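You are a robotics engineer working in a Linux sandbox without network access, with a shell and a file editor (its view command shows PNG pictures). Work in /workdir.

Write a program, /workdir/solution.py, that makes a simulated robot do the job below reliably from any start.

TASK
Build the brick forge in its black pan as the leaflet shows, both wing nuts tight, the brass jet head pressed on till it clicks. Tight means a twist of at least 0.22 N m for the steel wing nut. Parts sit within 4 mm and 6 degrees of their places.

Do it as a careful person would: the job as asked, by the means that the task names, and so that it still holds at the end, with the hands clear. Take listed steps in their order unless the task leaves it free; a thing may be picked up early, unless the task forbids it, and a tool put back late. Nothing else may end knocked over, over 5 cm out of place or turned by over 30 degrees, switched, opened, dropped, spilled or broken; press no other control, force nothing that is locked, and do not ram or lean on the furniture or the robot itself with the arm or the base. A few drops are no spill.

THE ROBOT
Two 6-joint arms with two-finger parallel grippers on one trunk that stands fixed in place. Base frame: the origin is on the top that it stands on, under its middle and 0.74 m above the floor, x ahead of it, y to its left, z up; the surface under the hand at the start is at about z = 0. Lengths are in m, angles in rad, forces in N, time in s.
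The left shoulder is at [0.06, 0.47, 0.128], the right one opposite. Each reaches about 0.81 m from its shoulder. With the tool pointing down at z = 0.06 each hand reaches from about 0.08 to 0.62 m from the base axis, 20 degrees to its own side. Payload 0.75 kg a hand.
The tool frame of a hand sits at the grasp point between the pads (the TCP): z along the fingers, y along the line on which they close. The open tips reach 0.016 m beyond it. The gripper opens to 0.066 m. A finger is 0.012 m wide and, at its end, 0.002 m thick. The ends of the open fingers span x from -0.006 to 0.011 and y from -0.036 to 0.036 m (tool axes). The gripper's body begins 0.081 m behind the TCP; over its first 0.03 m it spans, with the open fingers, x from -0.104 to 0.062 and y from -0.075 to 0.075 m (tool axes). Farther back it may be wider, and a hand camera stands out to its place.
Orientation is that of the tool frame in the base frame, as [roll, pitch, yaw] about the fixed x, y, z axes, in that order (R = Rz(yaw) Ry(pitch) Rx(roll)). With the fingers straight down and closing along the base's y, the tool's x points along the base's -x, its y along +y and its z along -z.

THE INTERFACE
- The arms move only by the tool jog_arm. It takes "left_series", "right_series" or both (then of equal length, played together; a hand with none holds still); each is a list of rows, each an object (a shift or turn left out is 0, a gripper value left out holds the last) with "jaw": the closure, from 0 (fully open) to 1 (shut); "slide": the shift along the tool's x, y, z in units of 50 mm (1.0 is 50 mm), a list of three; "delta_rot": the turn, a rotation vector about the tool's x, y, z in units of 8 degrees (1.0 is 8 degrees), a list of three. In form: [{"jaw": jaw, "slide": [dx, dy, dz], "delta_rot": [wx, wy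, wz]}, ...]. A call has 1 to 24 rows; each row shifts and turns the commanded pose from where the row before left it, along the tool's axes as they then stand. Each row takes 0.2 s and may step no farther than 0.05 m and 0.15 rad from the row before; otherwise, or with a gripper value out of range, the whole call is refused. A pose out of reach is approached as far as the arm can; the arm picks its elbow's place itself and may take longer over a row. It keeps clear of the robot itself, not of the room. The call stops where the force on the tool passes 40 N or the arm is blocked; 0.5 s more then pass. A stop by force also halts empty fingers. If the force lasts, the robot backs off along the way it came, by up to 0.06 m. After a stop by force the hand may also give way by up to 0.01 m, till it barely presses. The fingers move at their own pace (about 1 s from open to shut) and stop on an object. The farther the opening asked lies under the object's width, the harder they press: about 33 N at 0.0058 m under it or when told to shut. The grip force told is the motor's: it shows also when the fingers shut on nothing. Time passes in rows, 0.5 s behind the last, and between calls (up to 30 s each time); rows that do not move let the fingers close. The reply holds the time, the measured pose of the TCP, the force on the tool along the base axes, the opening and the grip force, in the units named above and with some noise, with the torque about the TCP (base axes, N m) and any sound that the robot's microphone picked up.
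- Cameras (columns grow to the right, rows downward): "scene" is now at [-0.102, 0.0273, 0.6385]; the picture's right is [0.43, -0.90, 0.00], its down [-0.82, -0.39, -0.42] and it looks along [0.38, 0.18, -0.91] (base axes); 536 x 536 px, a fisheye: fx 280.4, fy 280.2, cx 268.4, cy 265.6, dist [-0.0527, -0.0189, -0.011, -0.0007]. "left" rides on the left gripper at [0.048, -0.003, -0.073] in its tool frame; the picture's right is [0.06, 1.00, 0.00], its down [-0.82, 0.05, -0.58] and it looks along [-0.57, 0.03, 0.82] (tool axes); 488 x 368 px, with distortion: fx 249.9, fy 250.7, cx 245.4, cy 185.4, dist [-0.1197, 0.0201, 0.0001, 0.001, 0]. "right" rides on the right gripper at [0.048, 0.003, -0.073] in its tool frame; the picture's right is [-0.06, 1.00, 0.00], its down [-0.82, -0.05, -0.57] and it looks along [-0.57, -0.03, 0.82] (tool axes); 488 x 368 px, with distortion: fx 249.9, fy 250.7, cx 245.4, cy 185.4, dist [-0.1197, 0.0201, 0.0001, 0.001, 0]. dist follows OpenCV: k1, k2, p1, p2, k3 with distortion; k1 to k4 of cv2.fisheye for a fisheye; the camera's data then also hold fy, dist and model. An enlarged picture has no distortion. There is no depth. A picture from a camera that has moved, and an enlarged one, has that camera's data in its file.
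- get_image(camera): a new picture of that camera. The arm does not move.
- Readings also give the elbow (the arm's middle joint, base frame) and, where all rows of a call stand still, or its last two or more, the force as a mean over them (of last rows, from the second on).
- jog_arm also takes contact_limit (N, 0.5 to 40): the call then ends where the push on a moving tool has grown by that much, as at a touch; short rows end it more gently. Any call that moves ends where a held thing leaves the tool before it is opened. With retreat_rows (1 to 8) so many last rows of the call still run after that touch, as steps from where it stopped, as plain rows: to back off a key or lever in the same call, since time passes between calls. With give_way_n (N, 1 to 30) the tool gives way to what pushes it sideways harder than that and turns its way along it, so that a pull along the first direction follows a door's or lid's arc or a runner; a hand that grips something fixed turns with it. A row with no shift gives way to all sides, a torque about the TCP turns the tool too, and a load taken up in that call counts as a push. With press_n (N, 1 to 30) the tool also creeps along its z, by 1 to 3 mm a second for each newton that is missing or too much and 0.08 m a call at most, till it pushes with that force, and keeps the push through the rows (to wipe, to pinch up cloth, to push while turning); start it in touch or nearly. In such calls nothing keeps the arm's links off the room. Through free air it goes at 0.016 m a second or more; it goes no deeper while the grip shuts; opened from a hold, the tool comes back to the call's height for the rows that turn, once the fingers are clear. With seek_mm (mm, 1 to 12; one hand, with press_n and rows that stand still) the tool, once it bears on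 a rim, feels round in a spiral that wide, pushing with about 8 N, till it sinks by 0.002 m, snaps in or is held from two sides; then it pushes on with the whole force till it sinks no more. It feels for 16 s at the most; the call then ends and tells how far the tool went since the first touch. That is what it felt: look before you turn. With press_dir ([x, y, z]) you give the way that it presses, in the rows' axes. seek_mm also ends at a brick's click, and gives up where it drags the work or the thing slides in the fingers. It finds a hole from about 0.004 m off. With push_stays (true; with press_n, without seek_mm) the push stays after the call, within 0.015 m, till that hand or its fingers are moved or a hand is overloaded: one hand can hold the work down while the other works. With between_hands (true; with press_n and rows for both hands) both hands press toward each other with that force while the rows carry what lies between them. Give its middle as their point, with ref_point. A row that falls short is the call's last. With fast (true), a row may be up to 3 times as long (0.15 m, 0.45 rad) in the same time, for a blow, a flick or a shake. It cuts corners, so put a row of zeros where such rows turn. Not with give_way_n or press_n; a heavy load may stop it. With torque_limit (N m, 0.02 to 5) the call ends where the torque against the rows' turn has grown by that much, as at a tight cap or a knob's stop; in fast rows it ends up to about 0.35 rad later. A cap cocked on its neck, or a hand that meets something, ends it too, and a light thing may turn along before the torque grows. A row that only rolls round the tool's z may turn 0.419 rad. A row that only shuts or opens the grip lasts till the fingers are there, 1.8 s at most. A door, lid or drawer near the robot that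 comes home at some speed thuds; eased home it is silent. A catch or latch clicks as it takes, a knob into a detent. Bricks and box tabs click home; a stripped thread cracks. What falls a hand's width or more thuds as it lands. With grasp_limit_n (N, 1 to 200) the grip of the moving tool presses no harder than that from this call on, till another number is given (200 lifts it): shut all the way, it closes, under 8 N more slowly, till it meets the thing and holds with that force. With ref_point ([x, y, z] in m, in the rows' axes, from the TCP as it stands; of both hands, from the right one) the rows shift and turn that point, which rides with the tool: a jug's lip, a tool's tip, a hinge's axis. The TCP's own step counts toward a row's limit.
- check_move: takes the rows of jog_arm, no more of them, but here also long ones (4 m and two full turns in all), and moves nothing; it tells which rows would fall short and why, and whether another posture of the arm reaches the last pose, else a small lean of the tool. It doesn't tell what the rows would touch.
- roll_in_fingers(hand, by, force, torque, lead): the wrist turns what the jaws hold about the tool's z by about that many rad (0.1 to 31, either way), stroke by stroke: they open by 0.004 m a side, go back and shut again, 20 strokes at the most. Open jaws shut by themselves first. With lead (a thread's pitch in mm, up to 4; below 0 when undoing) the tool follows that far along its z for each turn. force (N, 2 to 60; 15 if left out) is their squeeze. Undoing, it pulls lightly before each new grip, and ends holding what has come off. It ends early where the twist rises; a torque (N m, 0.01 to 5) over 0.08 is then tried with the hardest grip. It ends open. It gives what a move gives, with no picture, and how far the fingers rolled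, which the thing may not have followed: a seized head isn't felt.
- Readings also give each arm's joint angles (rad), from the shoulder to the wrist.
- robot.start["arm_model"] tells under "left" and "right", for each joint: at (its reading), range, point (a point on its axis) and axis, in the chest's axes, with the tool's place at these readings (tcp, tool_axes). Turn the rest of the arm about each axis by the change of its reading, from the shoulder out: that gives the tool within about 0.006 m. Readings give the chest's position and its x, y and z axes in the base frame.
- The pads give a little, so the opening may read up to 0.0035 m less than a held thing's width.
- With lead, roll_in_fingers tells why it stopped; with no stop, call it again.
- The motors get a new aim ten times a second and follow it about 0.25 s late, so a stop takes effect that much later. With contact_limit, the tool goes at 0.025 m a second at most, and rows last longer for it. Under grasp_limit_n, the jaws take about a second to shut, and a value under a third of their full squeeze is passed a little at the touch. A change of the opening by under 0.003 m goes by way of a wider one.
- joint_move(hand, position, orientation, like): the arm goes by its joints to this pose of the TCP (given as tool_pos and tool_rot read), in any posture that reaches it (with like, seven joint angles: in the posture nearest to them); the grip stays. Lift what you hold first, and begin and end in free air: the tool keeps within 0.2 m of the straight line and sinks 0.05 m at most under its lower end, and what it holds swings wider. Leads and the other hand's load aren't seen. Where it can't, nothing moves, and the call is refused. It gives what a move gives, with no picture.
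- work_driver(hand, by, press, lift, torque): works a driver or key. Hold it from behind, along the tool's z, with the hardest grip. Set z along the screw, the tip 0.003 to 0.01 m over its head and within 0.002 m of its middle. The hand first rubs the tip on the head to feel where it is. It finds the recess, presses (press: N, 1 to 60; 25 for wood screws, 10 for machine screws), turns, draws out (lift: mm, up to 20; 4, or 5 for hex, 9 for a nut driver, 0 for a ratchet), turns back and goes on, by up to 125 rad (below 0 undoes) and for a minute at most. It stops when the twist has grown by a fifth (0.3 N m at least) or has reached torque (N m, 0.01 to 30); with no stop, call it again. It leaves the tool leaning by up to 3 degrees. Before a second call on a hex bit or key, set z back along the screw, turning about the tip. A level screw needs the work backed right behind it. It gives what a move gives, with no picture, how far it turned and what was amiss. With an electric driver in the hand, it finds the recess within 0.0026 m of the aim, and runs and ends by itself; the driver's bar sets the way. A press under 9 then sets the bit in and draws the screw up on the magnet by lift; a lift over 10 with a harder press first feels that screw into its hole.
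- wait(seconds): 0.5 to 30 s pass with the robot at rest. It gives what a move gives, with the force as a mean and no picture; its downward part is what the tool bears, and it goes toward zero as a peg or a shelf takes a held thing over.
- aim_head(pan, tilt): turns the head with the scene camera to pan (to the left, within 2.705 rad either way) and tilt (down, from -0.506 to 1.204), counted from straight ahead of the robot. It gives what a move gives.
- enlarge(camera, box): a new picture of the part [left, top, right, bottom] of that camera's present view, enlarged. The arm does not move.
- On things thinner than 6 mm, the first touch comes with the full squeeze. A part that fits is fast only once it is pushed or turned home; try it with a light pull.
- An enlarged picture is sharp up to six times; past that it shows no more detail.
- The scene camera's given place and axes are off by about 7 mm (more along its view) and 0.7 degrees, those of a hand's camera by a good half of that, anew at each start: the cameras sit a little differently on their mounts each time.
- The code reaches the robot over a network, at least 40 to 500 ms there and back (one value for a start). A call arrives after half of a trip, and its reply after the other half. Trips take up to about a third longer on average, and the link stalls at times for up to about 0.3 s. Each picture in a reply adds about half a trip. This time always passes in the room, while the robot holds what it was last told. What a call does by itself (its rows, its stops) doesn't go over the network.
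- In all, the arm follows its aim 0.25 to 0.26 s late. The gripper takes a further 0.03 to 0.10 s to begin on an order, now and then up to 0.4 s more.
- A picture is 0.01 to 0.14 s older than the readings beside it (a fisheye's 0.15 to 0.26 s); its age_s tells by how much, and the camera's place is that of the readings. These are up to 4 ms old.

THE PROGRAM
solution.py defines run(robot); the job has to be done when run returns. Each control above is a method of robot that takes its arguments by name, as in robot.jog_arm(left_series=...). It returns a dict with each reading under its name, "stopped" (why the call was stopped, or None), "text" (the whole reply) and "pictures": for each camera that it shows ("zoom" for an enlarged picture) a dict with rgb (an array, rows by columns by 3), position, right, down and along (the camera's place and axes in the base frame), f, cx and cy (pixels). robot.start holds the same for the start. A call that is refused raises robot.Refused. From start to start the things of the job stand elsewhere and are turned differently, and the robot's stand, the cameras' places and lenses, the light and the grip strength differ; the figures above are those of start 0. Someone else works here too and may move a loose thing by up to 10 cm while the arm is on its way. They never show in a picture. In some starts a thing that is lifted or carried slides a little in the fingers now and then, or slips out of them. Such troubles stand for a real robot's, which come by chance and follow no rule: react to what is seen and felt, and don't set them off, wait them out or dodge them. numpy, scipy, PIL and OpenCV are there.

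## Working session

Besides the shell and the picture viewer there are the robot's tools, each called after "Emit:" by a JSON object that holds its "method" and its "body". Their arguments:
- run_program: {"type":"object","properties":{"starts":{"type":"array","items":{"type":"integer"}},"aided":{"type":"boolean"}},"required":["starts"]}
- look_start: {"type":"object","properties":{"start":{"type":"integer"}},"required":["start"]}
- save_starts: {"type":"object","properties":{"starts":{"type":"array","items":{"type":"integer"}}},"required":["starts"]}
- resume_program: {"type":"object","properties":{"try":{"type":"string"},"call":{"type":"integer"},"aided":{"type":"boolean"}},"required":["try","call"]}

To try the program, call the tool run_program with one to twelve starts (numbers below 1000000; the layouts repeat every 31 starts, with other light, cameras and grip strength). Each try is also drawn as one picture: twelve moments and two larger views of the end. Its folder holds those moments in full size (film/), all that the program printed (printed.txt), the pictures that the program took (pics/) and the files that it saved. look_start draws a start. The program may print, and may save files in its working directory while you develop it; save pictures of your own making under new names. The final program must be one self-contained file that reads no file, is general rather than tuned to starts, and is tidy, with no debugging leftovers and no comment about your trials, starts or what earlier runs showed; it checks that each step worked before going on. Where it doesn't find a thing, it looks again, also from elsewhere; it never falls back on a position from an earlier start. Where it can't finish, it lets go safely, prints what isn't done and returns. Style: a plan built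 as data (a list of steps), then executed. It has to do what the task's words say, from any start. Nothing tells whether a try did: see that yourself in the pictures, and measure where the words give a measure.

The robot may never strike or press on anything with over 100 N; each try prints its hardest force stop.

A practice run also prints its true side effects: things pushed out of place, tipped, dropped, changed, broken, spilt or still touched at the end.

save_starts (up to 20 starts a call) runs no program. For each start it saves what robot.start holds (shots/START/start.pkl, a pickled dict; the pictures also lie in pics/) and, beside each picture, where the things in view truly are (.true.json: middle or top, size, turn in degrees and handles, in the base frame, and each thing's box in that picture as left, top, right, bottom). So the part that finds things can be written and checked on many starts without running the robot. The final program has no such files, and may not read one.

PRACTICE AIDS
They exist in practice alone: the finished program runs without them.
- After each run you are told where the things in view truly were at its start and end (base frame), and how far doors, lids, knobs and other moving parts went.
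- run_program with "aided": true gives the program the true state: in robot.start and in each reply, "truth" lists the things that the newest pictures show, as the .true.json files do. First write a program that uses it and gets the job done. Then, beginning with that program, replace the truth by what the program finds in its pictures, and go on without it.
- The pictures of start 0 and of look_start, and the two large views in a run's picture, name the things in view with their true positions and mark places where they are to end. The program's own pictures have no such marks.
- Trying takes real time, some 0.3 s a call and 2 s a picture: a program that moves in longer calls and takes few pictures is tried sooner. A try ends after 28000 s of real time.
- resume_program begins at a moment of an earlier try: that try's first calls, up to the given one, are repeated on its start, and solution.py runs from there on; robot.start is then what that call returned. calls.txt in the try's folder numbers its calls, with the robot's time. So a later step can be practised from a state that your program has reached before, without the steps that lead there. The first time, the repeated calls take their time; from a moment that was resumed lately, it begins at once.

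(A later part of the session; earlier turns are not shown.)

```bash
cd /workdir; sed -n 1,440p src/p7_job.py
```

```text
# ---------------------------------------------------------------- looking

HOVER = 0.06
AROUND = np.array([X, Y, Z, -X, -Y, -Z])
PARKED = {side: tool_pose(p + (0.22, 0.04 * np.sign(p[1]), 0.19), np.sign(p[1]) * 0.18) for side, p in SHOULDERS.items()}
# Where a hand searches from: its distance from the shoulder, and its bearing, yaw and lean toward the middle (degrees).
LOOKOUTS = [[(0.52, 28, 85, 20)], [(0.25, 0, 0, 0), (0.44, 10, 70, 0), (0.44, 40, 20, 0), (0.3, 70, 100, 0), (0.2, 40, 160, 0)]]
SIGHTED = spread(np.array([5, 5, 0.2]), np.array([0.1, 0.1, 6]))
NUDGED = spread(np.array([3, 3, 0.2]), np.array([0.1, 0.1, 3]))
FALLEN, PROPPED = spread(2.5, 2.5), spread(3, 7)
SLIDE = spread(np.array([4, 0.2, 4]), np.array([0.7, 5, 1.0]))
YAWS = {kind: np.arange(*degrees) * DEG for kind, degrees in dict(
    brick=(0, 180, 7.5), fallen=(0, 360, 10), tube=(0, 1), jet=(0, 1), pan=(-30, 31, 5), leaflet=(-30, 31, 3)).items()}


class Eyes:
    """Keeps the belief about the world up to date."""

    def __init__(self, robot):
        self.robot, self.world = robot, World(robot)
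        self.arms, self.lens = self.world.arms, robot.start['pictures']['scene']
        self.frames = {side: (0, 0, *np.shape(robot.start['pictures'][side]['rgb'])[1::-1]) for side in self.arms}
        self.placed, self.begun = [], False

    def loose(self):
        return [name for name in self.world.poses if name not in self.placed and name not in self.world.holder]

    def missing(self):
        return [name for name in PARTS if name not in self.world.poses]

    def scene_view(self, points, least=90):
        """An enlarged picture of the scene camera that holds these points."""
        lens, Q = self.lens, apply(inv(self.world.at('scene')), points)
        angle = np.arctan2(np.hypot(Q[:, 0], Q[:, 1]), Q[:, 2])
        radius = lens['f'] * angle * np.polyval(np.r_[lens['dist'][::-1], 1], angle ** 2)
        pixels = unit(Q[:, :2]) * radius[:, None] + (lens['cx'], lens['cy'])
        middle, half = (pixels.max(0) + pixels.min(0)) / 2, max(np.ptp(pixels, axis=0).max() + 12, least) / 2
        return self.world.picture('scene', np.r_[middle - half, middle + half])

    def table_views(self):
        return [self.scene_view(np.array(list(itertools.product(xs, ys, (0, 0.09)))))
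                for xs in ((0.27, 0.68), (-0.04, 0.3)) for ys in ((0.14, 0.59), (-0.25, 0.25), (-0.59, -0.14))]

    def hand_view(self, side):
        return self.world.picture(side, self.frames[side])

    def outline(self, names):
        return np.vstack([apply(self.world.at(name), solid.edges[0]) for name in names for solid in SHAPES[PARTS[name]]])

    def study(self, view, names):
        """Measures the named parts in a view; returns the fits of those that show."""
        fits = {name: self.world.measure(view, name) for name in names}
        return {name: fit for name, fit in fits.items() if fit}

    def weigh(self, name, views):
        """Measures a part in the views, in the order that suits them all best.  Above zero: it is there."""
        before, results = self.world.belief(), []
        for order in itertools.permutations(views):
            self.world.believe(before)
            fits = [fit for view in order for fit in self.study(view, [name]).values()]
            results.append((sum(fit.count * (fit.share - 0.5) for fit in fits), self.world.belief()))
            if all(fit.share > 0.7 for fit in fits):
                break
        score, belief = max(results, key=lambda row: row[0])
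        self.world.believe(belief)
        return score

    def look(self, side, name, also=()):
        """Looks at a part with this hand's camera and the scene camera.  Tells whether it is where expected."""
        views = [self.hand_view(side), self.scene_view(self.outline([name, *also]))]
        for view in views:
            self.study(view, [other for other in self.placed if other != name])
        return self.weigh(name, views) > 0

    def seek(self, side, name, near):
        """Searches for a part near a point."""
        self.world.forget(name)
        self.find([name], [self.hand_view(side), self.scene_view(near + 0.12 * AROUND)])

    def see_lying(self, side, name):
        """Tells apart, from nearby, the ways of lying that look alike from afar."""
        world, kind, was = self.world, PARTS[name], self.world.at(name)
        views, under = [self.hand_view(side), self.scene_view(self.outline([name]))], ground(kind, was)
        under, before, found = inv(world.at('pan')) @ planar(*under[:2, 3], heading(under), under[2, 3]), world.belief(), []
        for rest, yaw in itertools.product(RESTS[kind][1:], (0, np.pi)):
            world.believe(before)
            world.seat(name, 'pan', under @ turn(Z, yaw) @ rest, FALLEN + level(SIGHTED, rest) / 2)
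            same = not yaw and rest is RESTS[kind][attitude(kind, was)]
            near, far = (getattr(world.measure(view, name), 'share', 0) for view in views)
            found.append((near + far + 0.04 * same if near > 0.6 else 0, world.belief()))
        score, belief = max(found, key=lambda row: row[0])
        world.believe(belief if score else before)

    def expect(self, side, name):
        """Looks at a loose part.  If it is not there, it is sought nearby."""
        if not self.look(side, name):
            self.seek(side, name, self.world.at(name)[:3, 3])
            raise Trouble(f'the {name} is not where it should be')

    def vacated(self, names):
        """Those of the named things in whose place the scene camera sees the bare table."""
        if not names:
            return []
        clues = Clues(self.scene_view(self.outline(names)), self.world.scene('scene', names))
        gone = [name for name in names if clues.vacant(self.world.at(name), PARTS[name])]
        return gone if len(names) == 1 else [name for name in gone if self.vacated([name])]

    def candidates(self, kind, sources):
        """Yields poses at which the colours suggest a thing of this kind, whether it lies askew there, and the source.

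        Once the job has begun, a part may also have fallen against or onto other things.
        """
        upset = self.begun and kind in ASKEW
        grounds = [[(self.world.at('pan'), HOLDER[:1])] if 'pan' in self.world.poses else []] + [self.world.part_solids()[1:]] * upset
        terrains = [Terrain(ground, 0) for ground in grounds]
        rests = RESTS[kind] + ASKEW[kind] if upset else RESTS[kind][:1] if kind in WALLS else RESTS[kind]
        for number, rest in enumerate(rests):
            yaws = YAWS['fallen'] if number else YAWS.get(kind, YAWS['brick'])
            for heaped, terrain in enumerate(terrains):
                found = [(*sighting, clues) for clues in sources for sighting in clues.sightings(kind, rest, terrain, yaws)]
                found = [row for row in found if not heaped or row[1][2, 3] > rest[2, 3] + 0.007]
                for _, T, clues in sorted(found, key=lambda row: -row[0])[:8]:
                    yield T, heaped or number >= len(RESTS[kind]), clues

    def judge(self, name, T, doubt, clues, sources):
        """How well a thing near T suits the source clues (nearly 2 for a clear sighting), and its pose as seen there."""
        self.world.put(name, T, doubt)
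        fit = self.world.measure(clues.view, name, need=np.inf)
        self.world.forget(name)
        if not fit or fit.share < 0.5:
            return 0, T
        seen = T @ twist(fit.motion)
        against = min([other.support(seen, PARTS[name]) for other in sources if other.view.camera != clues.view.camera] + [0])
        return fit.share + clues.support(seen, PARTS[name]) + against, seen

    def sight(self, name, sources, least):
        """Takes the best sighting of a thing that no missing look-alike suits better.  Tells whether there is one."""
        world, kind, best = self.world, PARTS[name], None
        rivals = [other for other in self.missing() if {PARTS[other], kind} == WALLS][:1]
        for T, askew, clues in self.candidates(kind, sources):
            doubt = level(SIGHTED, T) + askew * PROPPED
            score, seen = self.judge(name, T, doubt, clues, sources)
            if not askew:
                seen = planar(*seen[:2, 3], heading(seen @ inv(T)), T[2, 3]) @ pose(T[:3, :3])
            if score - 0.1 * askew > least and all(self.judge(other, seen @ shift(x), doubt, clues, sources)[0] < score
                                                   for other in rivals for x in (-0.012, 0.012)):
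                least, best = score - 0.1 * askew, (seen, doubt, clues.view)
            if least > 1.8:
                break
        if best:
            world.put(name, *best[:2])
            world.measure(best[2], name)
            for clues in sources:
                clues.view.T = world.at(clues.view.camera)
                clues.add(world.at(name), SHAPES[kind])
        return bool(best)

    def find(self, names, views, least=1.28):
        """Searches the views for things whose place is not known.  What is found may make others easier to see."""
        for view in views:
            view.T = self.world.at(view.camera)
        sources = [Clues(view, self.world.scene(view.camera)) for view in views] if names else []
        queue, unseen = list(names), []
        while queue:
            name = queue.pop(0)
            if self.sight(name, sources, 1.0 if name == 'leaflet' else least):
                queue, unseen = queue + unseen, []
            else:
                unseen.append(name)


# ---------------------------------------------------------------- moving

class Mover(Eyes):
    """Moves the hands, with what they hold, by the belief about the world."""

    def obstacles(self, but=()):
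        return self.world.part_solids(but) + ([(self.world.at('pan'), SHED)] if 'pan' in self.world.poses else [])

    def held(self, side):
        return [name for name, holder in self.world.holder.items() if holder == side]

    def carried_points(self, side):
        return np.vstack([finger_points(self.arms[side].opening), PALM_SKIN]
                         + [apply(self.world.poses[name], SKINS[PARTS[name]]) for name in self.held(side)])

    def follow(self, side, Ts, free=True):
        """Leads the tool through the poses Ts.  Where the robot's guard bars the way, the hand goes back as it came."""
        arm = self.arms[side]
        qs = np.vstack([arm.q, self.world.joints(side, Ts)])
        stopped = arm.follow(qs[1:], free)
        if stopped == SHORT and free:
            arm.follow(qs[np.abs(qs - arm.q).max(1).argmin()::-1])
        if stopped:
            raise Trouble(f'the {side} arm was {stopped}')

    def move(self, side, goal, step, free=True):
        self.follow(side, line(self.world.tool(side), eased(side, goal), step), free)

    def travel(self, side, goal):
        """Takes the hand, and what it holds, over and around everything to the tool pose goal."""
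        arm = self.arms[side]
        arm.sync()
        if not within_reach(side, self.world.tool(side)):
            arm.follow([arm.q.clip(LIMITS[0] + 0.08, LIMITS[1] - 0.08)])
        held, start = self.held(side), self.world.tool(side)
        obstacles = self.obstacles(held) + self.world.hand_solids(OTHER[side])
        for room in MARGINS:
            found = list(routes(side, start, eased(side, goal), self.carried_points(side), Terrain(obstacles, 0.8 * room), room,
                                cruise=0.15 if room > 0.02 and not held else 0))
            if found:
                break
        else:
            raise Trouble(f'no way for the {side} hand')
        up, across, down = found[-1]
        stride = 1 if held else int(room / 0.01)
        for leg in (up, across[::-stride][::-1], down):
            if np.abs(leg[-1] - self.world.tool(side)).max() > 0.004 or len(leg) > 2:
                self.follow(side, leg)
                arm.sync()

    def park(self, side):
        if np.linalg.norm(self.world.tool(side)[:3, 3] - PARKED[side][:3, 3]) > 0.06:
            self.travel(side, PARKED[side])

    def foot(self, side):
        """Points in the tool's frame that matter most when the hand goes down: the held part's foot, or the fingertips."""
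        for name in self.held(side):
            x, y, _ = SHAPES[PARTS[name]][0].half
            return apply(self.world.poses[name], [(a * x, b * y, 0) for a in (-0.8, 0.8) for b in (-0.8, 0.8)])
        return np.array([(x, y, 0.01) for x in (-0.02, 0.02) for y in (-0.02, 0.02)])

    def miss(self, side, goal):
        """How far the foot is from its place at the tool pose goal; height counts less."""
        foot = self.foot(side)
        return np.linalg.norm((apply(goal, foot) - apply(self.world.tool(side), foot)) * (1, 1, 0.3), axis=1).max()

    def nudge(self, side, goal, free=True):
        """A short move of the foot toward goal with the least travel of the joints, sparing the sticky shoulder."""
        arm, T, frames = self.arms[side], self.world.tool(side), self.world.links(side)[0]
        here, there = apply(T, self.foot(side)), apply(goal, self.foot(side))
        weights = np.r_[np.tile((0.5, 0.5, 0.3), 4), np.full(3, 0.06)]
        A = weights[:, None] * np.vstack([screws(frames, p)[:3] for p in here] + [screws(frames, 0 * Z)[3:]])
        b = weights * np.r_[(there - here).ravel(), rotvec(goal[:3, :3] @ T[:3, :3].T)]
        damping = np.full(6, 0.02 ** 2)
        change = np.linalg.solve(A.T @ A + np.diag(damping), A.T @ b)
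        if -0.3 * DEG < change[1] * arm.way[1] < 0 or change[1] < 0 and arm.overloaded():
            damping[1] = 1e3
            change = np.linalg.solve(A.T @ A + np.diag(damping), A.T @ b)
        rows = int(np.abs(there - here).max() / 0.003) + 1
        stopped = arm.follow(np.linspace(arm.q, arm.q + change, rows + 1)[1:], free)
        if stopped:
            raise Trouble(f'the {side} arm was {stopped}')

    def bring(self, side, goal, tolerance, tries=8):
        """Moves the tool straight to goal and corrects it until the foot is there."""
        goal = eased(side, goal)
        if np.abs(goal - self.world.tool(side)).max() > 0.012:
            self.move(side, goal, 0.01)
        for _ in range(tries):
            if self.miss(side, goal) < tolerance:
                return
            self.nudge(side, goal)

    def roll_down(self, side, path):
        """Leads the fingertips along the path while they bear hard on an edge, else down; once it gives way, briskly down."""
        arm, k, depth = self.arms[side], 0, 0
        while k < len(path) - 1 and depth < 0.024:
            self.follow(side, shift(z=-depth) @ path[[k]], free=False)
            if arm.force[2] > 16:
                k += 1
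            elif arm.force[2] < 10 and (path[k] - self.world.tool(side))[2, 3] > 0.007:
                self.follow(side, shift(z=-0.026) @ path[[k + 1]], free=False)
                return
            else:
                depth += 0.0015

    def look_from(self, side, p, yaw, lean=0.0):
        """A picture of the hand's camera from high over the table, or None where the hand cannot get there."""
        self.park(OTHER[side])
        goal = tool_pose(p, yaw, lean)
        if not within_reach(side, goal) or clearance(goal[None], self.carried_points(side), self.obstacles())[0] < 0.025:
            return None
        self.travel(side, goal)
        return self.hand_view(side)

    def calibrate(self, side):
        """Learns the errors of an arm and its camera from looks at the pan."""
        centre = self.world.at('pan')[:3, 3]
        bearing = np.arctan2(*(centre - SHOULDERS[side])[1::-1])
        for swing, lean in ((-70, 0), (0, 15), (70, 0)):
            yaw = bearing + swing * DEG
            view = self.look_from(side, centre - rot(bearing * Z) @ X * 0.09 - rot(yaw * Z) @ X * 0.07 + 0.2 * Z, yaw, lean * DEG)
            if view:
                self.world.measure_mount(view)
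                self.study(view, self.placed)

    def survey(self, **options):
        """Looks over the whole table, with the hands out of the way, for whatever is missing or has moved."""
        for side in self.arms:
            self.park(side)
        for name in self.vacated(self.loose()):
            self.world.forget(name)
        if self.missing():
            views = self.table_views()
            self.find([name for name in self.missing() if name == 'pan'], views)
            self.find(self.missing(), views, **options)

    def search(self):
        """Looks for what is still missing with the hands' cameras; at last, a doubtful sighting has to do."""
        for lookouts in LOOKOUTS:
            for side, shoulder in SHOULDERS.items():
                for distance, bearing, yaw, lean in lookouts:
                    inward = -np.sign(shoulder[1]) * DEG
                    p = shoulder * (1, 1, 0) + rot(inward * bearing * Z) @ X * distance + 0.21 * Z
                    view = self.look_from(side, p, inward * yaw, lean * DEG) if self.missing() else None
                    if view:
                        self.study(view, self.placed)
                        self.find(self.missing(), [view])
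        if self.missing():
            self.survey(least=1.05)


# ---------------------------------------------------------------- picking and setting down

# The pads take a part that lies in the pose rest across the y there, with the TCP at this height and at one of these
# shifts along x.  A fallen part is then turned about that y into its rest with the number righted.
# Where the hand comes aslant, by the angle roll about that x, the part tips to suit the pads.  The fingertips stay over floor.
Grip = namedtuple('Grip', 'width height shifts rest righted roll floor', defaults=((0,), np.eye(4), None, 0, 0.001))
# Mass, whether the part is round where it is gripped, the number of turns that leave it the same, and its grips.
Kind = namedtuple('Kind', 'mass round symmetry grips')
KINDS = dict(
    tile=Kind(0.39, False, 2, [Grip(0.052, 0.0255, floor=0.0095)]),
    back=Kind(0.3, False, 2, [Grip(0.032, 0.075)]),
    wall=Kind(0.35, False, 2, [Grip(0.032, 0.075, (0, -0.008, -0.016))]),
    door=Kind(0.25, False, 2, [Grip(0.032, 0.06, (0, -0.02)), Grip(0.032, 0.045, (0,), RESTS['door'][1], 0),
                               Grip(0.055, 0.023, (0,), RESTS['door'][2], 1)]),
    roof=Kind(0.6, True, 2, [Grip(0.0284, 0.049)]),
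    nut=Kind(0.03, False, 2, [Grip(2 * HUB_R, 0.0195), Grip(0.047, 0.028, (0,), turn(Z, np.pi / 2))]
             + [Grip(0.047, 0, (0,), shift(-0.011) @ rest, righted) for rest, righted in zip(RESTS['nut'][1:], (0, 0, 1))]
             + [Grip(0.0045, 0.029, (0,), shift(wing), None, roll * DEG) for wing in (-0.0185, 0.0185) for roll in (0, -16, 16)]),
    tube=Kind(0.1, True, 12, [Grip(0.021, 0.097), Grip(0.021, 0.119), Grip(0.021, 0.0145, (0,), shift(-0.03) @ RESTS['tube'][1], 0)]),
    jet=Kind(0.1, True, 12, [Grip(0.03, 0.024), Grip(0.03, 0.04), Grip(0.03, 0.015, (0,), RESTS['jet'][1], 0)]))
LEANS = np.array([0, 10, 20, 27, 34, 41, 48, -15, -27, -34]) * DEG
TIPPING = np.array([34, 41, 48, 55, -34, -41, -48, -55]) * DEG
ROLLS = np.arange(-35, 36, 5) * DEG     # of a hand that takes a brick aslant, about the brick's length
PAD = 0.01          # how far beyond the TCP the pads take a low part
WEDGED = 27         # N of pull that no loose part withstands
AIMS = (0, 0), (0.002, 0), (0, 0.002), (0, -0.002), (-0.002, 0)     # tried in turn where a part meets a rim
SWUNG = 20 * DEG    # a part that has swung so far between the pads is gripped anew

# A part of this kind goes to the pose place in the frame of the part base.  It comes by way of lead @ place,
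# and would first meet a rim at the height touch over its place.  The hand may lean by the angles leans.
Step = namedtuple('Step', 'title action kind base place lead touch leans grip', defaults=(None,) * 5 + (LEANS, 0))
# One way to do a step: the part, the hand, its opening and its pose in the part's frame.  The place is one of
# the poses that look the same as the step's own, spot.
Task = namedtuple('Task', 'cost name side opening tool base place lead touch spot grip')
# A part is slid or rolled over the table: the hand takes it at the pose tool and follows the path, both in the frame of the part as it lay.
Drag = namedtuple('Drag', 'cost name side opening tool path')


def cheapest(tasks):
    return min((task for task in tasks if task and np.isfinite(task.cost)), key=lambda task: task.cost, default=None)


class Job(Mover):
    """Picks parts up and sets them down."""

    def __init__(self, robot):
        super().__init__(robot)
        self.done, self.tried = [], []      # the tasks of the steps done, and those begun for the present one
        self.turned = {}                    # how far each nut has been turned on its rod
        self.widths = {}                    # of each part between the pads, as it was last picked up
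        self.verdicts = {}                  # of the robot's guard on the tool poses that it was asked about

    def grasps(self, step):
        """Tool poses in the part's frame and their costs, which are infinite where the hand would end in the table."""
        spec, grip = KINDS[step.kind], KINDS[step.kind].grips[step.grip]
        yaws, tools, costs = np.arange(0, 360, 30 if spec.round and grip.righted is None else 180) * DEG, [], []
        ends = inv(self.world.at('pan')) @ self.world.at(step.base) @ step.place @ turn(Z, np.array([0, np.pi]))
        for yaw, lean, dx in itertools.product(yaws, step.leans, grip.shifts):
            height = max(grip.height, grip.floor - apply(tool_pose(0 * Z, 0, lean), FINGER_SKINS[1])[:, 2].min())
            aslant = shift(z=height - PAD) @ turn(X, grip.roll) @ shift(z=PAD)
            tools.append(inv(grip.rest) @ aslant @ turn(Z, yaw) @ tool_pose(dx * np.sign(lean) * X, 0, lean))
            cost = abs(lean) + (lean < 0) * 0.5 + (lean > 0.8) * 0.2 - 15 * dx + 0.3 * bool(step.grip) + 2 * abs(grip.roll)
            costs.append(cost if over_table(ends @ tools[-1], grip.width).any() else np.inf)
        return np.array(tools), np.array(costs)

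    def rate(self, side, Ts, opening, obstacles):
        """Cost of standing at each tool pose: it grows near obstacles and limits, and is infinite at them."""
        q, cost = backward(side, Ts), np.full(len(Ts), np.inf)
        k = np.flatnonzero(within_reach(side, Ts) & over_table(Ts, opening, 0.005))
        if len(k):
            gap = np.minimum(clearance(Ts[k], finger_points(opening), obstacles, 0.01),
                             clearance(Ts[k], PALM_SKIN, obstacles, 0.016) - 0.006)
            cost[k] = (np.where(gap < 0.001, np.inf, np.maximum(0.01 - gap, 0) * 150)
                       + np.maximum(0.75 - q[k, 2], 0) * 3 + np.maximum(np.abs(q[k, 5]) - 2.5, 0))
        return cost

    def drawn_out(self, name, source):
        """Where a part at source has to be slid to before it can be lifted: out from under the pan's plate."""
        plate, points = (self.world.at('pan'), SHAPES['pan'][:1]), SKINS[PARTS[name]]
        low = points[apply(source, points)[:, 2] < FLOOR_Z - 0.001]
        over = Terrain([plate], 0.006)
        if apply(source, points)[:, 2].min() > 0.012 or Terrain([plate], 0.003).headroom(source, low) > -0.003:
            return source
        others = [(T, [solid for solid in solids if solid is not plate[1][0]]) for T, solids in self.obstacles([name])]
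        best = np.inf, source
        for angle in np.arange(0, 360, 15) * DEG:
            Ts = pose(p=np.outer(np.arange(1, 26) * 0.004, rot(angle * Z) @ X)) @ source
            clear = np.flatnonzero(over.headroom(Ts, low) > -0.003)
            if len(clear):
                gap = clearance(Ts[:clear[0] + 1], points, others, 0.01)
                best = min(best, (0.004 * clear[0] - 4 * gap.min() - 4 * gap[-1], Ts[clear[0]]), key=lambda row: row[0])
        return best[1]

    def taking(self, step, name, source, obstacles):
        """For each hand, the cost of each grasp of the part at the pose source, and the opening to come with."""
        (tools, costs), free, found = self.grasps(step), self.drawn_out(name, source), {}
        openings = np.minimum(KINDS[step.kind].grips[step.grip].width + np.array([0.02, 0.008]), OPEN)
        for side in self.arms:
            stops = [source @ tools, eased(side, source @ tools @ shift(z=-HOVER))] + [free @ tools] * (free is not source)
            rates = np.max([[self.rate(side, Ts, opening, obstacles) for opening in openings] for Ts in stops], 0) + [[0], [0.5]]
            rates += strain(side, backward(side, free @ tools), KINDS[step.kind].mass)
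            again = sum(np.abs(tools - old.tool).max((1, 2)) < 0.2 for old in self.tried if (old.name, old.side) == (name, side))
            found[side] = costs + rates.min(0) + 0.25 * again, openings[rates.argmin(0)]
        return found

    def table_steps(self, name, source, righting=False):
        """For each grip that suits a part at the pose source, a Step that sets it down at the origin, as it lay or righted."""
        kind, number = PARTS[name], attitude(PARTS[name], source)
        return [Step('', None, kind, 'pan', RESTS[kind][grip.righted if righting else number], shift(z=0.02), 0.0,
                     TIPPING if righting else LEANS, k)
                for k, grip in enumerate(KINDS[kind].grips) if attitude(kind, grip.rest) == number]

    def access(self, name, source, obstacles, righting=False):
        """Cost of the easiest grasp of the part at the pose source."""
        return min((costs.min() for step in self.table_steps(name, source, righting)
                    for costs, _ in self.taking(step, name, source, obstacles).values()), default=np.inf)
```

```bash
cd /workdir; sed -n 440,848p src/p7_job.py
```

```text
    def barred(self, side, T):
        """Whether the robot would not let the hand come to the tool pose T, so near to its own body."""
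        if clearance(T[None], np.vstack([finger_points(OPEN), PALM_SKIN]), [(np.eye(4), TRUNK)], 0.06)[0] > 0.05:
            return False
        key = side, T.round(3).tobytes()
        if key not in self.verdicts:
            self.park(OTHER[side])
            Ts = np.array([eased(side, T @ shift(z=-HOVER)), T, *(pose(p=0.006 * AROUND[[0, 1, 3, 4]]) @ T)])
            self.verdicts[key] = self.arms[side].barred(backward(side, PARKED[side]), self.world.joints(side, Ts))
        return self.verdicts[key]

    def choose(self, step, name, source):
        """The best Task that takes the part from the pose source to the step's place, or None."""
        spec, base, tools, tasks = KINDS[step.kind], self.world.at(step.base), self.grasps(step)[0], []
        obstacles, free, grip = self.obstacles([name]), self.drawn_out(name, source), spec.grips[step.grip]
        for side, (costs, openings) in self.taking(step, name, source, obstacles).items():
            k = np.flatnonzero(np.isfinite(costs))
            for i in range(spec.symmetry if len(k) else 0):
                place = step.place @ turn(Z, 2 * np.pi * i / spec.symmetry)
                there, before = base @ place @ tools[k], eased(side, base @ step.lead @ place @ tools[k])
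                total = costs[k] + strain(side, backward(side, there), spec.mass) + np.max(
                    [self.rate(side, Ts, grip.width + 0.008, obstacles) for Ts in (there, before, eased(side, there @ shift(z=-0.04)))], 0)
                tasks += [Task(cost, name, side, openings[j], tools[j], step.base, place, step.lead, step.touch, step.place, grip)
                          for cost, j in zip(total, k) if np.isfinite(cost)]
        terrain = Terrain(obstacles, 0.8 * MARGINS[-1]) if tasks else None
        for task in sorted(tasks, key=lambda task: task.cost)[:12]:
            hand = np.vstack([finger_points(task.opening), PALM_SKIN])
            trips = ((free @ task.tool, eased(task.side, base @ task.lead @ task.place @ task.tool),
                      np.vstack([finger_points(grip.width), PALM_SKIN, apply(inv(task.tool), SKINS[step.kind])])),
                     (PARKED[task.side], eased(task.side, source @ task.tool @ shift(z=-HOVER)), hand))
            if all(any(routes(task.side, *trip, terrain, MARGINS[-1])) for trip in trips) \
                    and not any(self.barred(task.side, T @ task.tool) for T in (source, base @ task.place)):
                return task
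        return None

    def spots(self, name, rest, near, count):
        """Poses for a part in the attitude rest on roomy spots of the table, those near the given point first."""
        kind, pan = PARTS[name], self.world.at('pan')
        grid = np.mgrid[0.11:0.56:0.03, -0.36:0.37:0.03, 0:np.pi * (2 if attitude(kind, rest) else 1):np.pi / 4].reshape(3, -1).T
        Ts = pose(rot(grid[:, 2:] * Z), grid * (1, 1, 0)) @ rest
        room = clearance(Ts, SKINS[kind][::3], self.obstacles([name]) + [(pan @ shift(z=-0.02), SHAPES['pan'][:1])], 0.05)
        cost, found = np.where(room > 0.015, np.linalg.norm(grid[:, :2] - near[:2], axis=1) - 4 * room, np.inf), []
        while len(found) < count and np.isfinite(cost.min()):
            k = cost.argmin()
            found.append(Ts[k])
            cost += np.where(np.arange(len(grid)) == k, np.inf, 0.05 * (np.abs(grid - grid[k]).max(1) < 0.07))
        return found

    def detour(self, name, onward, righting=False):
        """The best Task that sets the part down elsewhere on the table; its cost includes onward(its new pose)."""
        source, obstacles, best = self.world.at(name), self.obstacles([name]), []
        for step in self.table_steps(name, source, righting):
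            tasks, middles = [], [self.spots(name, step.place, np.array([0.2, 0.2 * p[1]]), 16) for p in SHOULDERS.values()]
            if np.isfinite(min(costs.min() for costs, _ in self.taking(step, name, source, obstacles).values())):
                for T in itertools.chain(*zip(*middles)):
                    cost = onward(T)
                    task = self.choose(step._replace(place=inv(self.world.at('pan')) @ T), name, source) if np.isfinite(cost) else None
                    tasks += [task._replace(cost=task.cost + cost)] if task else []
                    if len(tasks) == 6:
                        break
            best += tasks
        return cheapest(best)

    def aside(self, name, ghosts=()):
        """The Task that takes a part to where it is easy to pick up again and leaves the ghosts room, or None."""
        obstacles = self.obstacles([name]) + list(ghosts)
        return self.detour(name, lambda T: self.access(name, T, obstacles))

    def holds(self, name, side, tools, obstacles):
        """Cost of bringing the wide open hand to a part at each of these poses in its frame."""
        Ts = self.world.at(name) @ tools
        return np.maximum(self.rate(side, Ts, OPEN, obstacles), self.rate(side, eased(side, Ts @ shift(z=-HOVER)), OPEN, obstacles))

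    def haul(self, name):
        """The best Drag that brings a far part within easy reach.  Taken aslant, the part tips to suit the pads."""
        kind, source, obstacles, drags = PARTS[name], self.world.at(name), self.obstacles([name]), []
        moves = np.array([planar(*(distance * rot(angle * Z)[:2, 0]), yaw) for distance in (0.03, 0.05, 0.07, 0.1)
                          for angle in np.arange(0, 360, 22.5) * DEG for yaw in np.arange(-40, 41, 20) * DEG])
        moves = [move for move in moves if clearance(line(source, source @ move), SKINS[kind][::3], obstacles, 0.01).min() > 0.008]
        for side, yaw, lean in itertools.product(self.arms if moves else (), (0, np.pi), np.array([0, 20, -20]) * DEG):
            def hold(roll):
                return shift(z=KINDS[kind].grips[0].height - 0.003) @ turn(X, roll) @ tool_pose(0 * Z, yaw, lean)

            costs = self.holds(name, side, hold(ROLLS), self.obstacles()) + 2 * np.abs(ROLLS) + abs(lean)
            roll = ROLLS[costs.argmin()]
            ends = np.array(moves) @ hold(roll.clip(-10 * DEG, 10 * DEG))
            costs = costs.min() + self.rate(side, source @ ends, OPEN, obstacles)
            drags += [(cost + np.abs(untwist(move)) @ (3, 3, 0, 0, 0, 0.2), move, Drag(0, name, side, OPEN, hold(roll), end))
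                      for cost, move, end in zip(costs, moves, ends) if np.isfinite(cost)]
        return cheapest(drag._replace(cost=1 + cost + self.access(name, source @ move, obstacles), path=line(drag.tool, drag.path, 0.004))
                        for cost, move, drag in sorted(drags, key=lambda row: row[0])[:60])

    def upend(self, name, obstacles):
        """The best Drag that stands a flat wall up: the shut fingers press on a long edge and roll it down to the table."""
        kind, source, drags = PARTS[name], self.world.at(name), []
        for side, edge, yaw, roll in itertools.product(self.arms, (-1, 1), (0, np.pi), ROLLS[1::2]):
            pivot = ground(kind, source) @ turn(Z, edge * np.pi / 2) @ shift(SHAPES[kind][0].half[2])
            tips = turn(X, roll) @ tool_pose(0 * Z, yaw) @ shift(-0.0037, 0, -0.016)
            Ts = np.array([pivot @ shift(0.0025 * k - 0.002, 0, 0.033) @ turn(Y, 1.7 * k * DEG) @ tips for k in range(16)])
            stops = np.array([Ts[0], shift(z=-0.024) @ Ts[-1], *eased(side, Ts[[0, -1]] @ shift(z=-HOVER))])
            cost = 1 + self.rate(side, stops, 0, obstacles).max() + abs(roll) + 0.3 * (not yaw)
            if np.isfinite(cost) and clearance(pivot @ planar(0.012, 0, np.pi / 2)[None], SKINS[kind], obstacles)[0] > 0.002:
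                drags.append(Drag(cost, name, side, 0, inv(source) @ Ts[0], inv(source) @ Ts))
        return cheapest(drags)

    def preliminary(self, step, name):
        """The Task or Drag that has to come first where the step cannot be done, or not well, with the part as it lies."""
        source, obstacles = self.world.at(name), self.obstacles([name])

        def onward(T):
            if attitude(step.kind, T):
                return self.access(name, T, obstacles, righting=True) + 1
            return getattr(self.choose(step, name, T), 'cost', np.inf) + 0.3

        access, fallen = self.access(name, source, obstacles), attitude(step.kind, source)
        if fallen and step.kind in WALLS:
            return self.upend(name, obstacles)
        tasks = [self.haul(name)] if access > 2 and not fallen else []
        if np.isfinite(access):
            return cheapest(tasks + [fallen and self.detour(name, onward, righting=True) or self.detour(name, onward)])
        return cheapest(tasks + [self.aside(other) for other in self.loose() if other != name and PARTS[other] in KINDS
                                 and np.isfinite(self.access(name, source, self.obstacles([name, other])))])

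    def fetch(self, step):
        """Picks up a part for the step.  First it may be dragged, set down elsewhere or righted, or a neighbour be moved."""
        for rounds in range(7):
            names = [name for name in self.loose() if PARTS[name] == step.kind]
            direct = cheapest(self.choose(step, name, self.world.at(name)) for name in names)
            if direct and (rounds or direct.cost < 1.6):
                return self.pick(direct)
            task = cheapest([direct] + [self.preliminary(step, name) for name in names])
            if not task:
                break
            if task is direct:
                return self.pick(direct)
            if isinstance(task, Drag):
                self.drag(task)
            else:
                self.set_down(self.pick(task))
        raise Trouble(f'no {step.kind} can be reached' if names else f'no {step.kind} is in sight')

    def unsteadiness(self, name, T):
        """The doubt about a part that was last seen at T: it may lie askew unless it rests on the bare table."""
        kind = PARTS[name]
        under, propped = ground(kind, T), clearance(T[None], SKINS[kind], [(self.world.at('pan'), HOLDER)])[0] < 0.005
        return PROPPED if propped or under[2, 3] > 0.005 or tilt(under) > 3 * DEG else FALLEN if attitude(kind, T) else NUDGED

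    def reach_for(self, task):
        """Brings the open fingers around a part, by sight."""
        world, name, side = self.world, task.name, task.side
        planned = world.at(name) @ task.tool
        self.park(OTHER[side])
        self.arms[side].grip(task.opening)
        self.travel(side, planned @ shift(z=-HOVER))
        world.loosen(name, self.unsteadiness(name, world.at(name)))
        self.expect(side, name)
        if attitude(PARTS[name], world.at(name)) and PARTS[name] in ('nut', 'tube', 'jet'):
            self.see_lying(side, name)
        if np.abs(apply(planned, PALM_SKIN) - apply(world.at(name) @ task.tool, PALM_SKIN)).max() > 0.025:
            raise Trouble(f'the {name} lies otherwise than it seemed from afar')
        for other in self.vacated([other for other in self.loose() if other != name]):
            raise Trouble(f'the {other} has been moved')
        for back, tolerance in ((0.035, 0.0015), (0, 0.001)):
            self.bring(side, world.at(name) @ task.tool @ shift(z=-back), tolerance)
            fit = self.study(self.hand_view(side), [name]).get(name)
            if not fit or fit.share < 0.55:
                self.expect(side, name)

    def drag(self, task):
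        name, side, arm = task.name, task.side, self.arms[task.side]
        self.reach_for(task)
        path = self.world.at(name) @ task.path
        self.world.forget(name)
        arm.grip(0)
        if task.opening:
            self.follow(side, eased(side, path), free=False)
        else:
            self.roll_down(side, path)
        arm.unload()
        arm.grip(task.opening)
        self.move(side, self.world.tool(side) @ shift(z=-HOVER), 0.008)
        self.seek(side, name, path[-1, :3, 3])

    def pick(self, task):
        self.tried.append(task)
        self.widths[task.name] = task.grip.width
        self.reach_for(task)
        self.close_on(task)
        self.slide_out(task)
        self.arms[task.side].load = KINDS[PARTS[task.name]].mass
        self.move(task.side, shift(z=0.015) @ self.world.tool(task.side), 0.005)
        self.check_hold(task)
        return task

    def slide_out(self, task):
        """Draws a gripped part along the table until nothing is over it."""
        for beyond in (0.004, 0.01, 0.016, 0.022):
            source, tool = self.world.at(task.name), self.world.tool(task.side)
            way = (self.drawn_out(task.name, source) - source)[:3, 3]
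            if not way.any():
                return
            for T in line(tool, pose(p=way + beyond * unit(way)) @ tool, 0.0035):
                self.follow(task.side, eased(task.side, T[None]), free=False)
                self.keep_pulling(task)
            self.check_hold(task)
        raise Trouble(f'the {task.name} does not come out from under the pan')

    def keep_pulling(self, task):
        """Pulls no harder at a part that is wedged, but steadily, until it has given way a little."""
        for _ in range(12):
            if np.linalg.norm(self.arms[task.side].force) < WEDGED:
                return
            self.arms[task.side].rest(10)
        raise Trouble(f'the {task.name} is wedged under the pan')

    def close_on(self, task):
        world, name, arm = self.world, task.name, self.arms[task.side]
        arm.grip(0)
        arm.rest()
        if not self.grips(name, task.side):
            world.forget(name)
            raise Trouble(f'the fingers did not close on the {name}')
        world.hand_over(name, task.side)
        pads = inv(task.grip.rest) @ shift(z=task.grip.height - PAD)
        world.poses[name] = world.poses[name] @ pads @ turn(X, task.grip.roll) @ inv(pads)
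        world.loosen(name, spread(1.2, 1 + 10 * abs(task.grip.roll)))

    def grips(self, name, side):
        return -0.005 < self.arms[side].opening - self.widths[name] < 0.003

    def check_hold(self, task, also=(), pushed=False):
        """Measures anew how the part sits between the pads.  A round one may have spun and, if pushed, tipped sideways."""
        name, unchanged, A = task.name, self.world.belief(), adjoint(inv(self.world.poses[task.name]))
        play = spread(0, 3 * Z) + pushed * A @ spread(0, 3 * X) @ A.T
        for doubt in (A @ SLIDE @ A.T + play * KINDS[PARTS[name]].round, spread(0.3, 0.3)):
            self.world.loosen(name, doubt)
            if self.grips(name, task.side) and self.look(task.side, name, also):
                return
            self.world.believe(unchanged)
        raise Trouble(f'the {name} does not sit in the hand as it did')

    def see_in_hand(self, name, side):
        """Finds out how a part sits between the pads if it has slid or swung far."""
        world, held = self.world, self.world.poses[name]
        views = [self.hand_view(side), self.scene_view(apply(world.tool(side), 0.1 * AROUND))]

        def score(T):
            world.poses[name] = T
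            near, far = (world.measure(view, name, need=np.inf) for view in views)
            return sum(fit.count * (fit.share - 0.5) for fit in (near, far) if fit) - 20 * (not near)

        least, A = max(score(held), 0) + 10, adjoint(inv(held))
        world.loosen(name, A @ SLIDE @ A.T)
        Ts = [turn(Y, angle) @ pose(p=-slid * held[:3, 2]) @ held for angle in np.arange(-72, 73, 12) * DEG for slid in (0, 0.01)]
        scores = [score(T) for T in Ts]
        world.poses[name] = Ts[np.argmax(scores)] if max(scores) > least else held
        for view in views if max(scores) > least else ():
            self.study(view, [name])

    def tool_for(self, task, by=np.eye(4)):
        """The tool pose that has the held part at its place, moved by a motion in the frame of its base."""
        return self.world.at(task.base) @ by @ task.place @ inv(self.world.poses[task.name])

    def offset(self, task):
        """The shift of the part's middle from its place, and the turn, in the axes of the place."""
        middle = shift(*SHAPES[PARTS[task.name]][0].middle)
        error = untwist(inv(self.world.at(task.base) @ task.place @ middle) @ self.world.at(task.name) @ middle)
        return error[:3], error[3:] * (1, 1, KINDS[PARTS[task.name]].symmetry == 2)

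    def descend(self, task, aim, gently):
        """Lets the held part down and tells whether it gets to its place.  Gently, it stops where it bears on the first rim."""
        arm = self.arms[task.side]

        def sink(height):
            self.move(task.side, self.tool_for(task, shift(*aim, height)), 0.003, free=False)
            return 0 if arm.clicked else self.offset(task)[0][2]

        if not gently or sink(task.touch - 0.007) < task.touch - 0.0035:
            if sink(-0.002) < 0.0015:
                return True
            sink(-0.005)
        self.check_hold(task, ['pan'], pushed=self.offset(task)[0][2] > 0.005)
        return self.offset(task)[0][2] < 0.0025 or arm.clicked

    def lower(self, task):
        """Carries the held part over its place, lines it up and lets it down until it bears or clicks.

        A part that lands on a rim is lined up again where it stands, and after that with other aims.
        """
        side = task.side
        self.travel(side, self.tool_for(task, task.lead))
        self.check_hold(task, ['pan'])
        self.bring(side, self.tool_for(task, task.lead), 0.002)
        self.arms[side].clicked = False
        for aim in AIMS:
            height = task.touch + 0.004
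            self.bring(side, self.tool_for(task, shift(z=height + 0.006)), 0.001)
            if not self.look(side, task.name, ['pan']):
                self.check_hold(task, ['pan'])
            for gently in (True, False):
                self.bring(side, self.tool_for(task, shift(*aim, height)), 0.0006)
                if self.descend(task, aim, gently):
                    return
                points, error = SKINS[PARTS[task.name]], inv(self.world.at(task.base) @ task.place) @ self.world.at(task.name)
                height = min((apply(error, points) - points)[:, 2].max(), task.touch + 0.001)
            if tilt(task.tool @ self.world.poses[task.name]) > SWUNG:
                break
        self.move(side, self.tool_for(task, shift(z=task.touch + 0.01)), 0.005)
        raise Trouble(f'the {task.name} does not go down into its place')

    def let_go(self, name, side, opening):
        self.world.hand_over(name, None)
        self.arms[side].unload()
        self.arms[side].grip(opening)

    def release(self, name, side):
        self.let_go(name, side, self.widths[name] + 0.008)
        self.arms[side].rest()
        self.world.loosen(name, spread(2, 2))
        self.move(side, self.world.tool(side) @ shift(z=-0.05), 0.008)

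    def set_down(self, task):
        """Puts a held part on a spot of the table."""
        self.travel(task.side, self.tool_for(task, task.lead))
        self.check_hold(task)
        self.bring(task.side, self.tool_for(task, shift(z=0.005)), 0.002)
        self.move(task.side, self.tool_for(task, shift(z=-0.003)), 0.002, free=False)
        self.release(task.name, task.side)
        self.world.seat(task.name, task.base, task.spot, self.unsteadiness(task.name, self.world.at(task.base) @ task.spot))
        self.expect(task.side, task.name)

    def sits(self, task):
        shifted, turned = self.offset(task)
        high_end = shifted[2] + abs(turned[1]) * SHAPES[PARTS[task.name]][0].half[0]
        return np.linalg.norm(shifted[:2]) < 0.0037 and shifted[2] < 0.003 and high_end < 0.004 and np.linalg.norm(turned) < 5 * DEG

    def confirm(self, task):
        """Looks whether the part that was let go sits in its place."""
        if not self.look(task.side, task.name, ['pan']) or not self.sits(task):
            raise Trouble(f'the {task.name} is not seen in its place')

    def arrived(self, step):
        """The Task of the part last handled if the scene camera sees it in the step's place, or None."""
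        world, task = self.world, self.tried[-1]
        if PARTS[task.name] != step.kind:
            return None
        goal, guesses = world.at(step.base) @ step.place, []
        if task.name in world.poses:
            if np.linalg.norm((world.at(task.name) - goal)[:3, 3]) > 0.04:
                return None
            guesses = [inv(world.at(step.base)) @ world.at(task.name)]
        view = self.scene_view(np.vstack([self.outline(['pan']), apply(goal, SKINS[step.kind])]))
        self.study(view, self.placed)
        before, found = world.belief(), []
        for guess in guesses + list(step.place @ turn(Z, np.arange(0, 360, 40 if step.kind == 'nut' else 180) * DEG)):
            world.believe(before)
            world.seat(task.name, step.base, guess, PROPPED)
            found.append((getattr(world.measure(view, task.name), 'share', 0), world.belief()))
        share, belief = max(found, key=lambda row: row[0])
        world.believe(belief if share > 0.65 else before)
        if share > 0.65:
            yaw = heading(inv(goal) @ world.at(task.name))
            task = task._replace(base=step.base, place=step.place @ turn(Z, yaw if step.kind == 'nut' else yaw - wrap(yaw, np.pi)))
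            return task if self.sits(task) and (step.kind != 'jet' or self.arms[task.side].clicked) else None
        return None

    def recover(self):
        """After a trouble: frees the hands safely and looks again."""
        for side, arm in self.arms.items():
            arm.rest()
            for name in self.held(side):
                if name in self.placed:
                    self.let_go(name, side, OPEN)
                elif self.grips(name, side):
                    self.put_away(name, side)
                else:
                    self.world.forget(name)
                    arm.load = 0
            if np.linalg.norm(self.world.tool(side)[:3, 3] - PARKED[side][:3, 3]) > 0.06:
                arm.grip(min(arm.opening + 0.008, OPEN))
                back = eased(side, self.world.tool(side) @ shift(z=-0.04))
                if within_reach(side, back):
                    arm.follow(self.world.joints(side, line(self.world.tool(side), back, 0.008)))
        self.survey()

    def put_away(self, name, side):
        """Sets a held part down: straight down if it is just over the table, else on the nearest spot that suits the hand."""
        self.see_in_hand(name, side)
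        kind, now, tool = PARTS[name], self.world.at(name), inv(self.world.poses[name])
        height = apply(now, SKINS[kind])[:, 2].min()
        goal = shift(z=-height) @ now @ tool
        if height > 0.02:
            rest, up = RESTS[kind][attitude(kind, now)], -tool[:3, 2]
            lean = unit(np.cross(up, rest[2, :3])) * np.arccos(min(up @ rest[2, :3], 1))
            for share, T, yaw in itertools.product(np.linspace(0, 1, 7), self.spots(name, rest, now[:3, 3], 80), (0, np.pi)):
                goal = pose(p=T[:3, 3] * (1, 1, 0)) @ turn(Z, yaw) @ lying(kind, pose(T[:3, :3] @ rot(share * lean))) @ tool
                costs = self.rate(side, np.array([goal, shift(z=0.02) @ goal]), self.widths[name] + 0.02, self.obstacles([name]))
                if costs.max() + strain(side, backward(side, goal), KINDS[kind].mass) < 0.5:
                    break
            else:
                raise Trouble(f'no room for the {name}')
            self.travel(side, shift(z=0.02) @ goal)
            self.bring(side, shift(z=0.005) @ goal, 0.002)
        self.move(side, shift(z=-0.003) @ goal, 0.002, free=False)
        self.release(name, side)
        self.world.forget(name)
```

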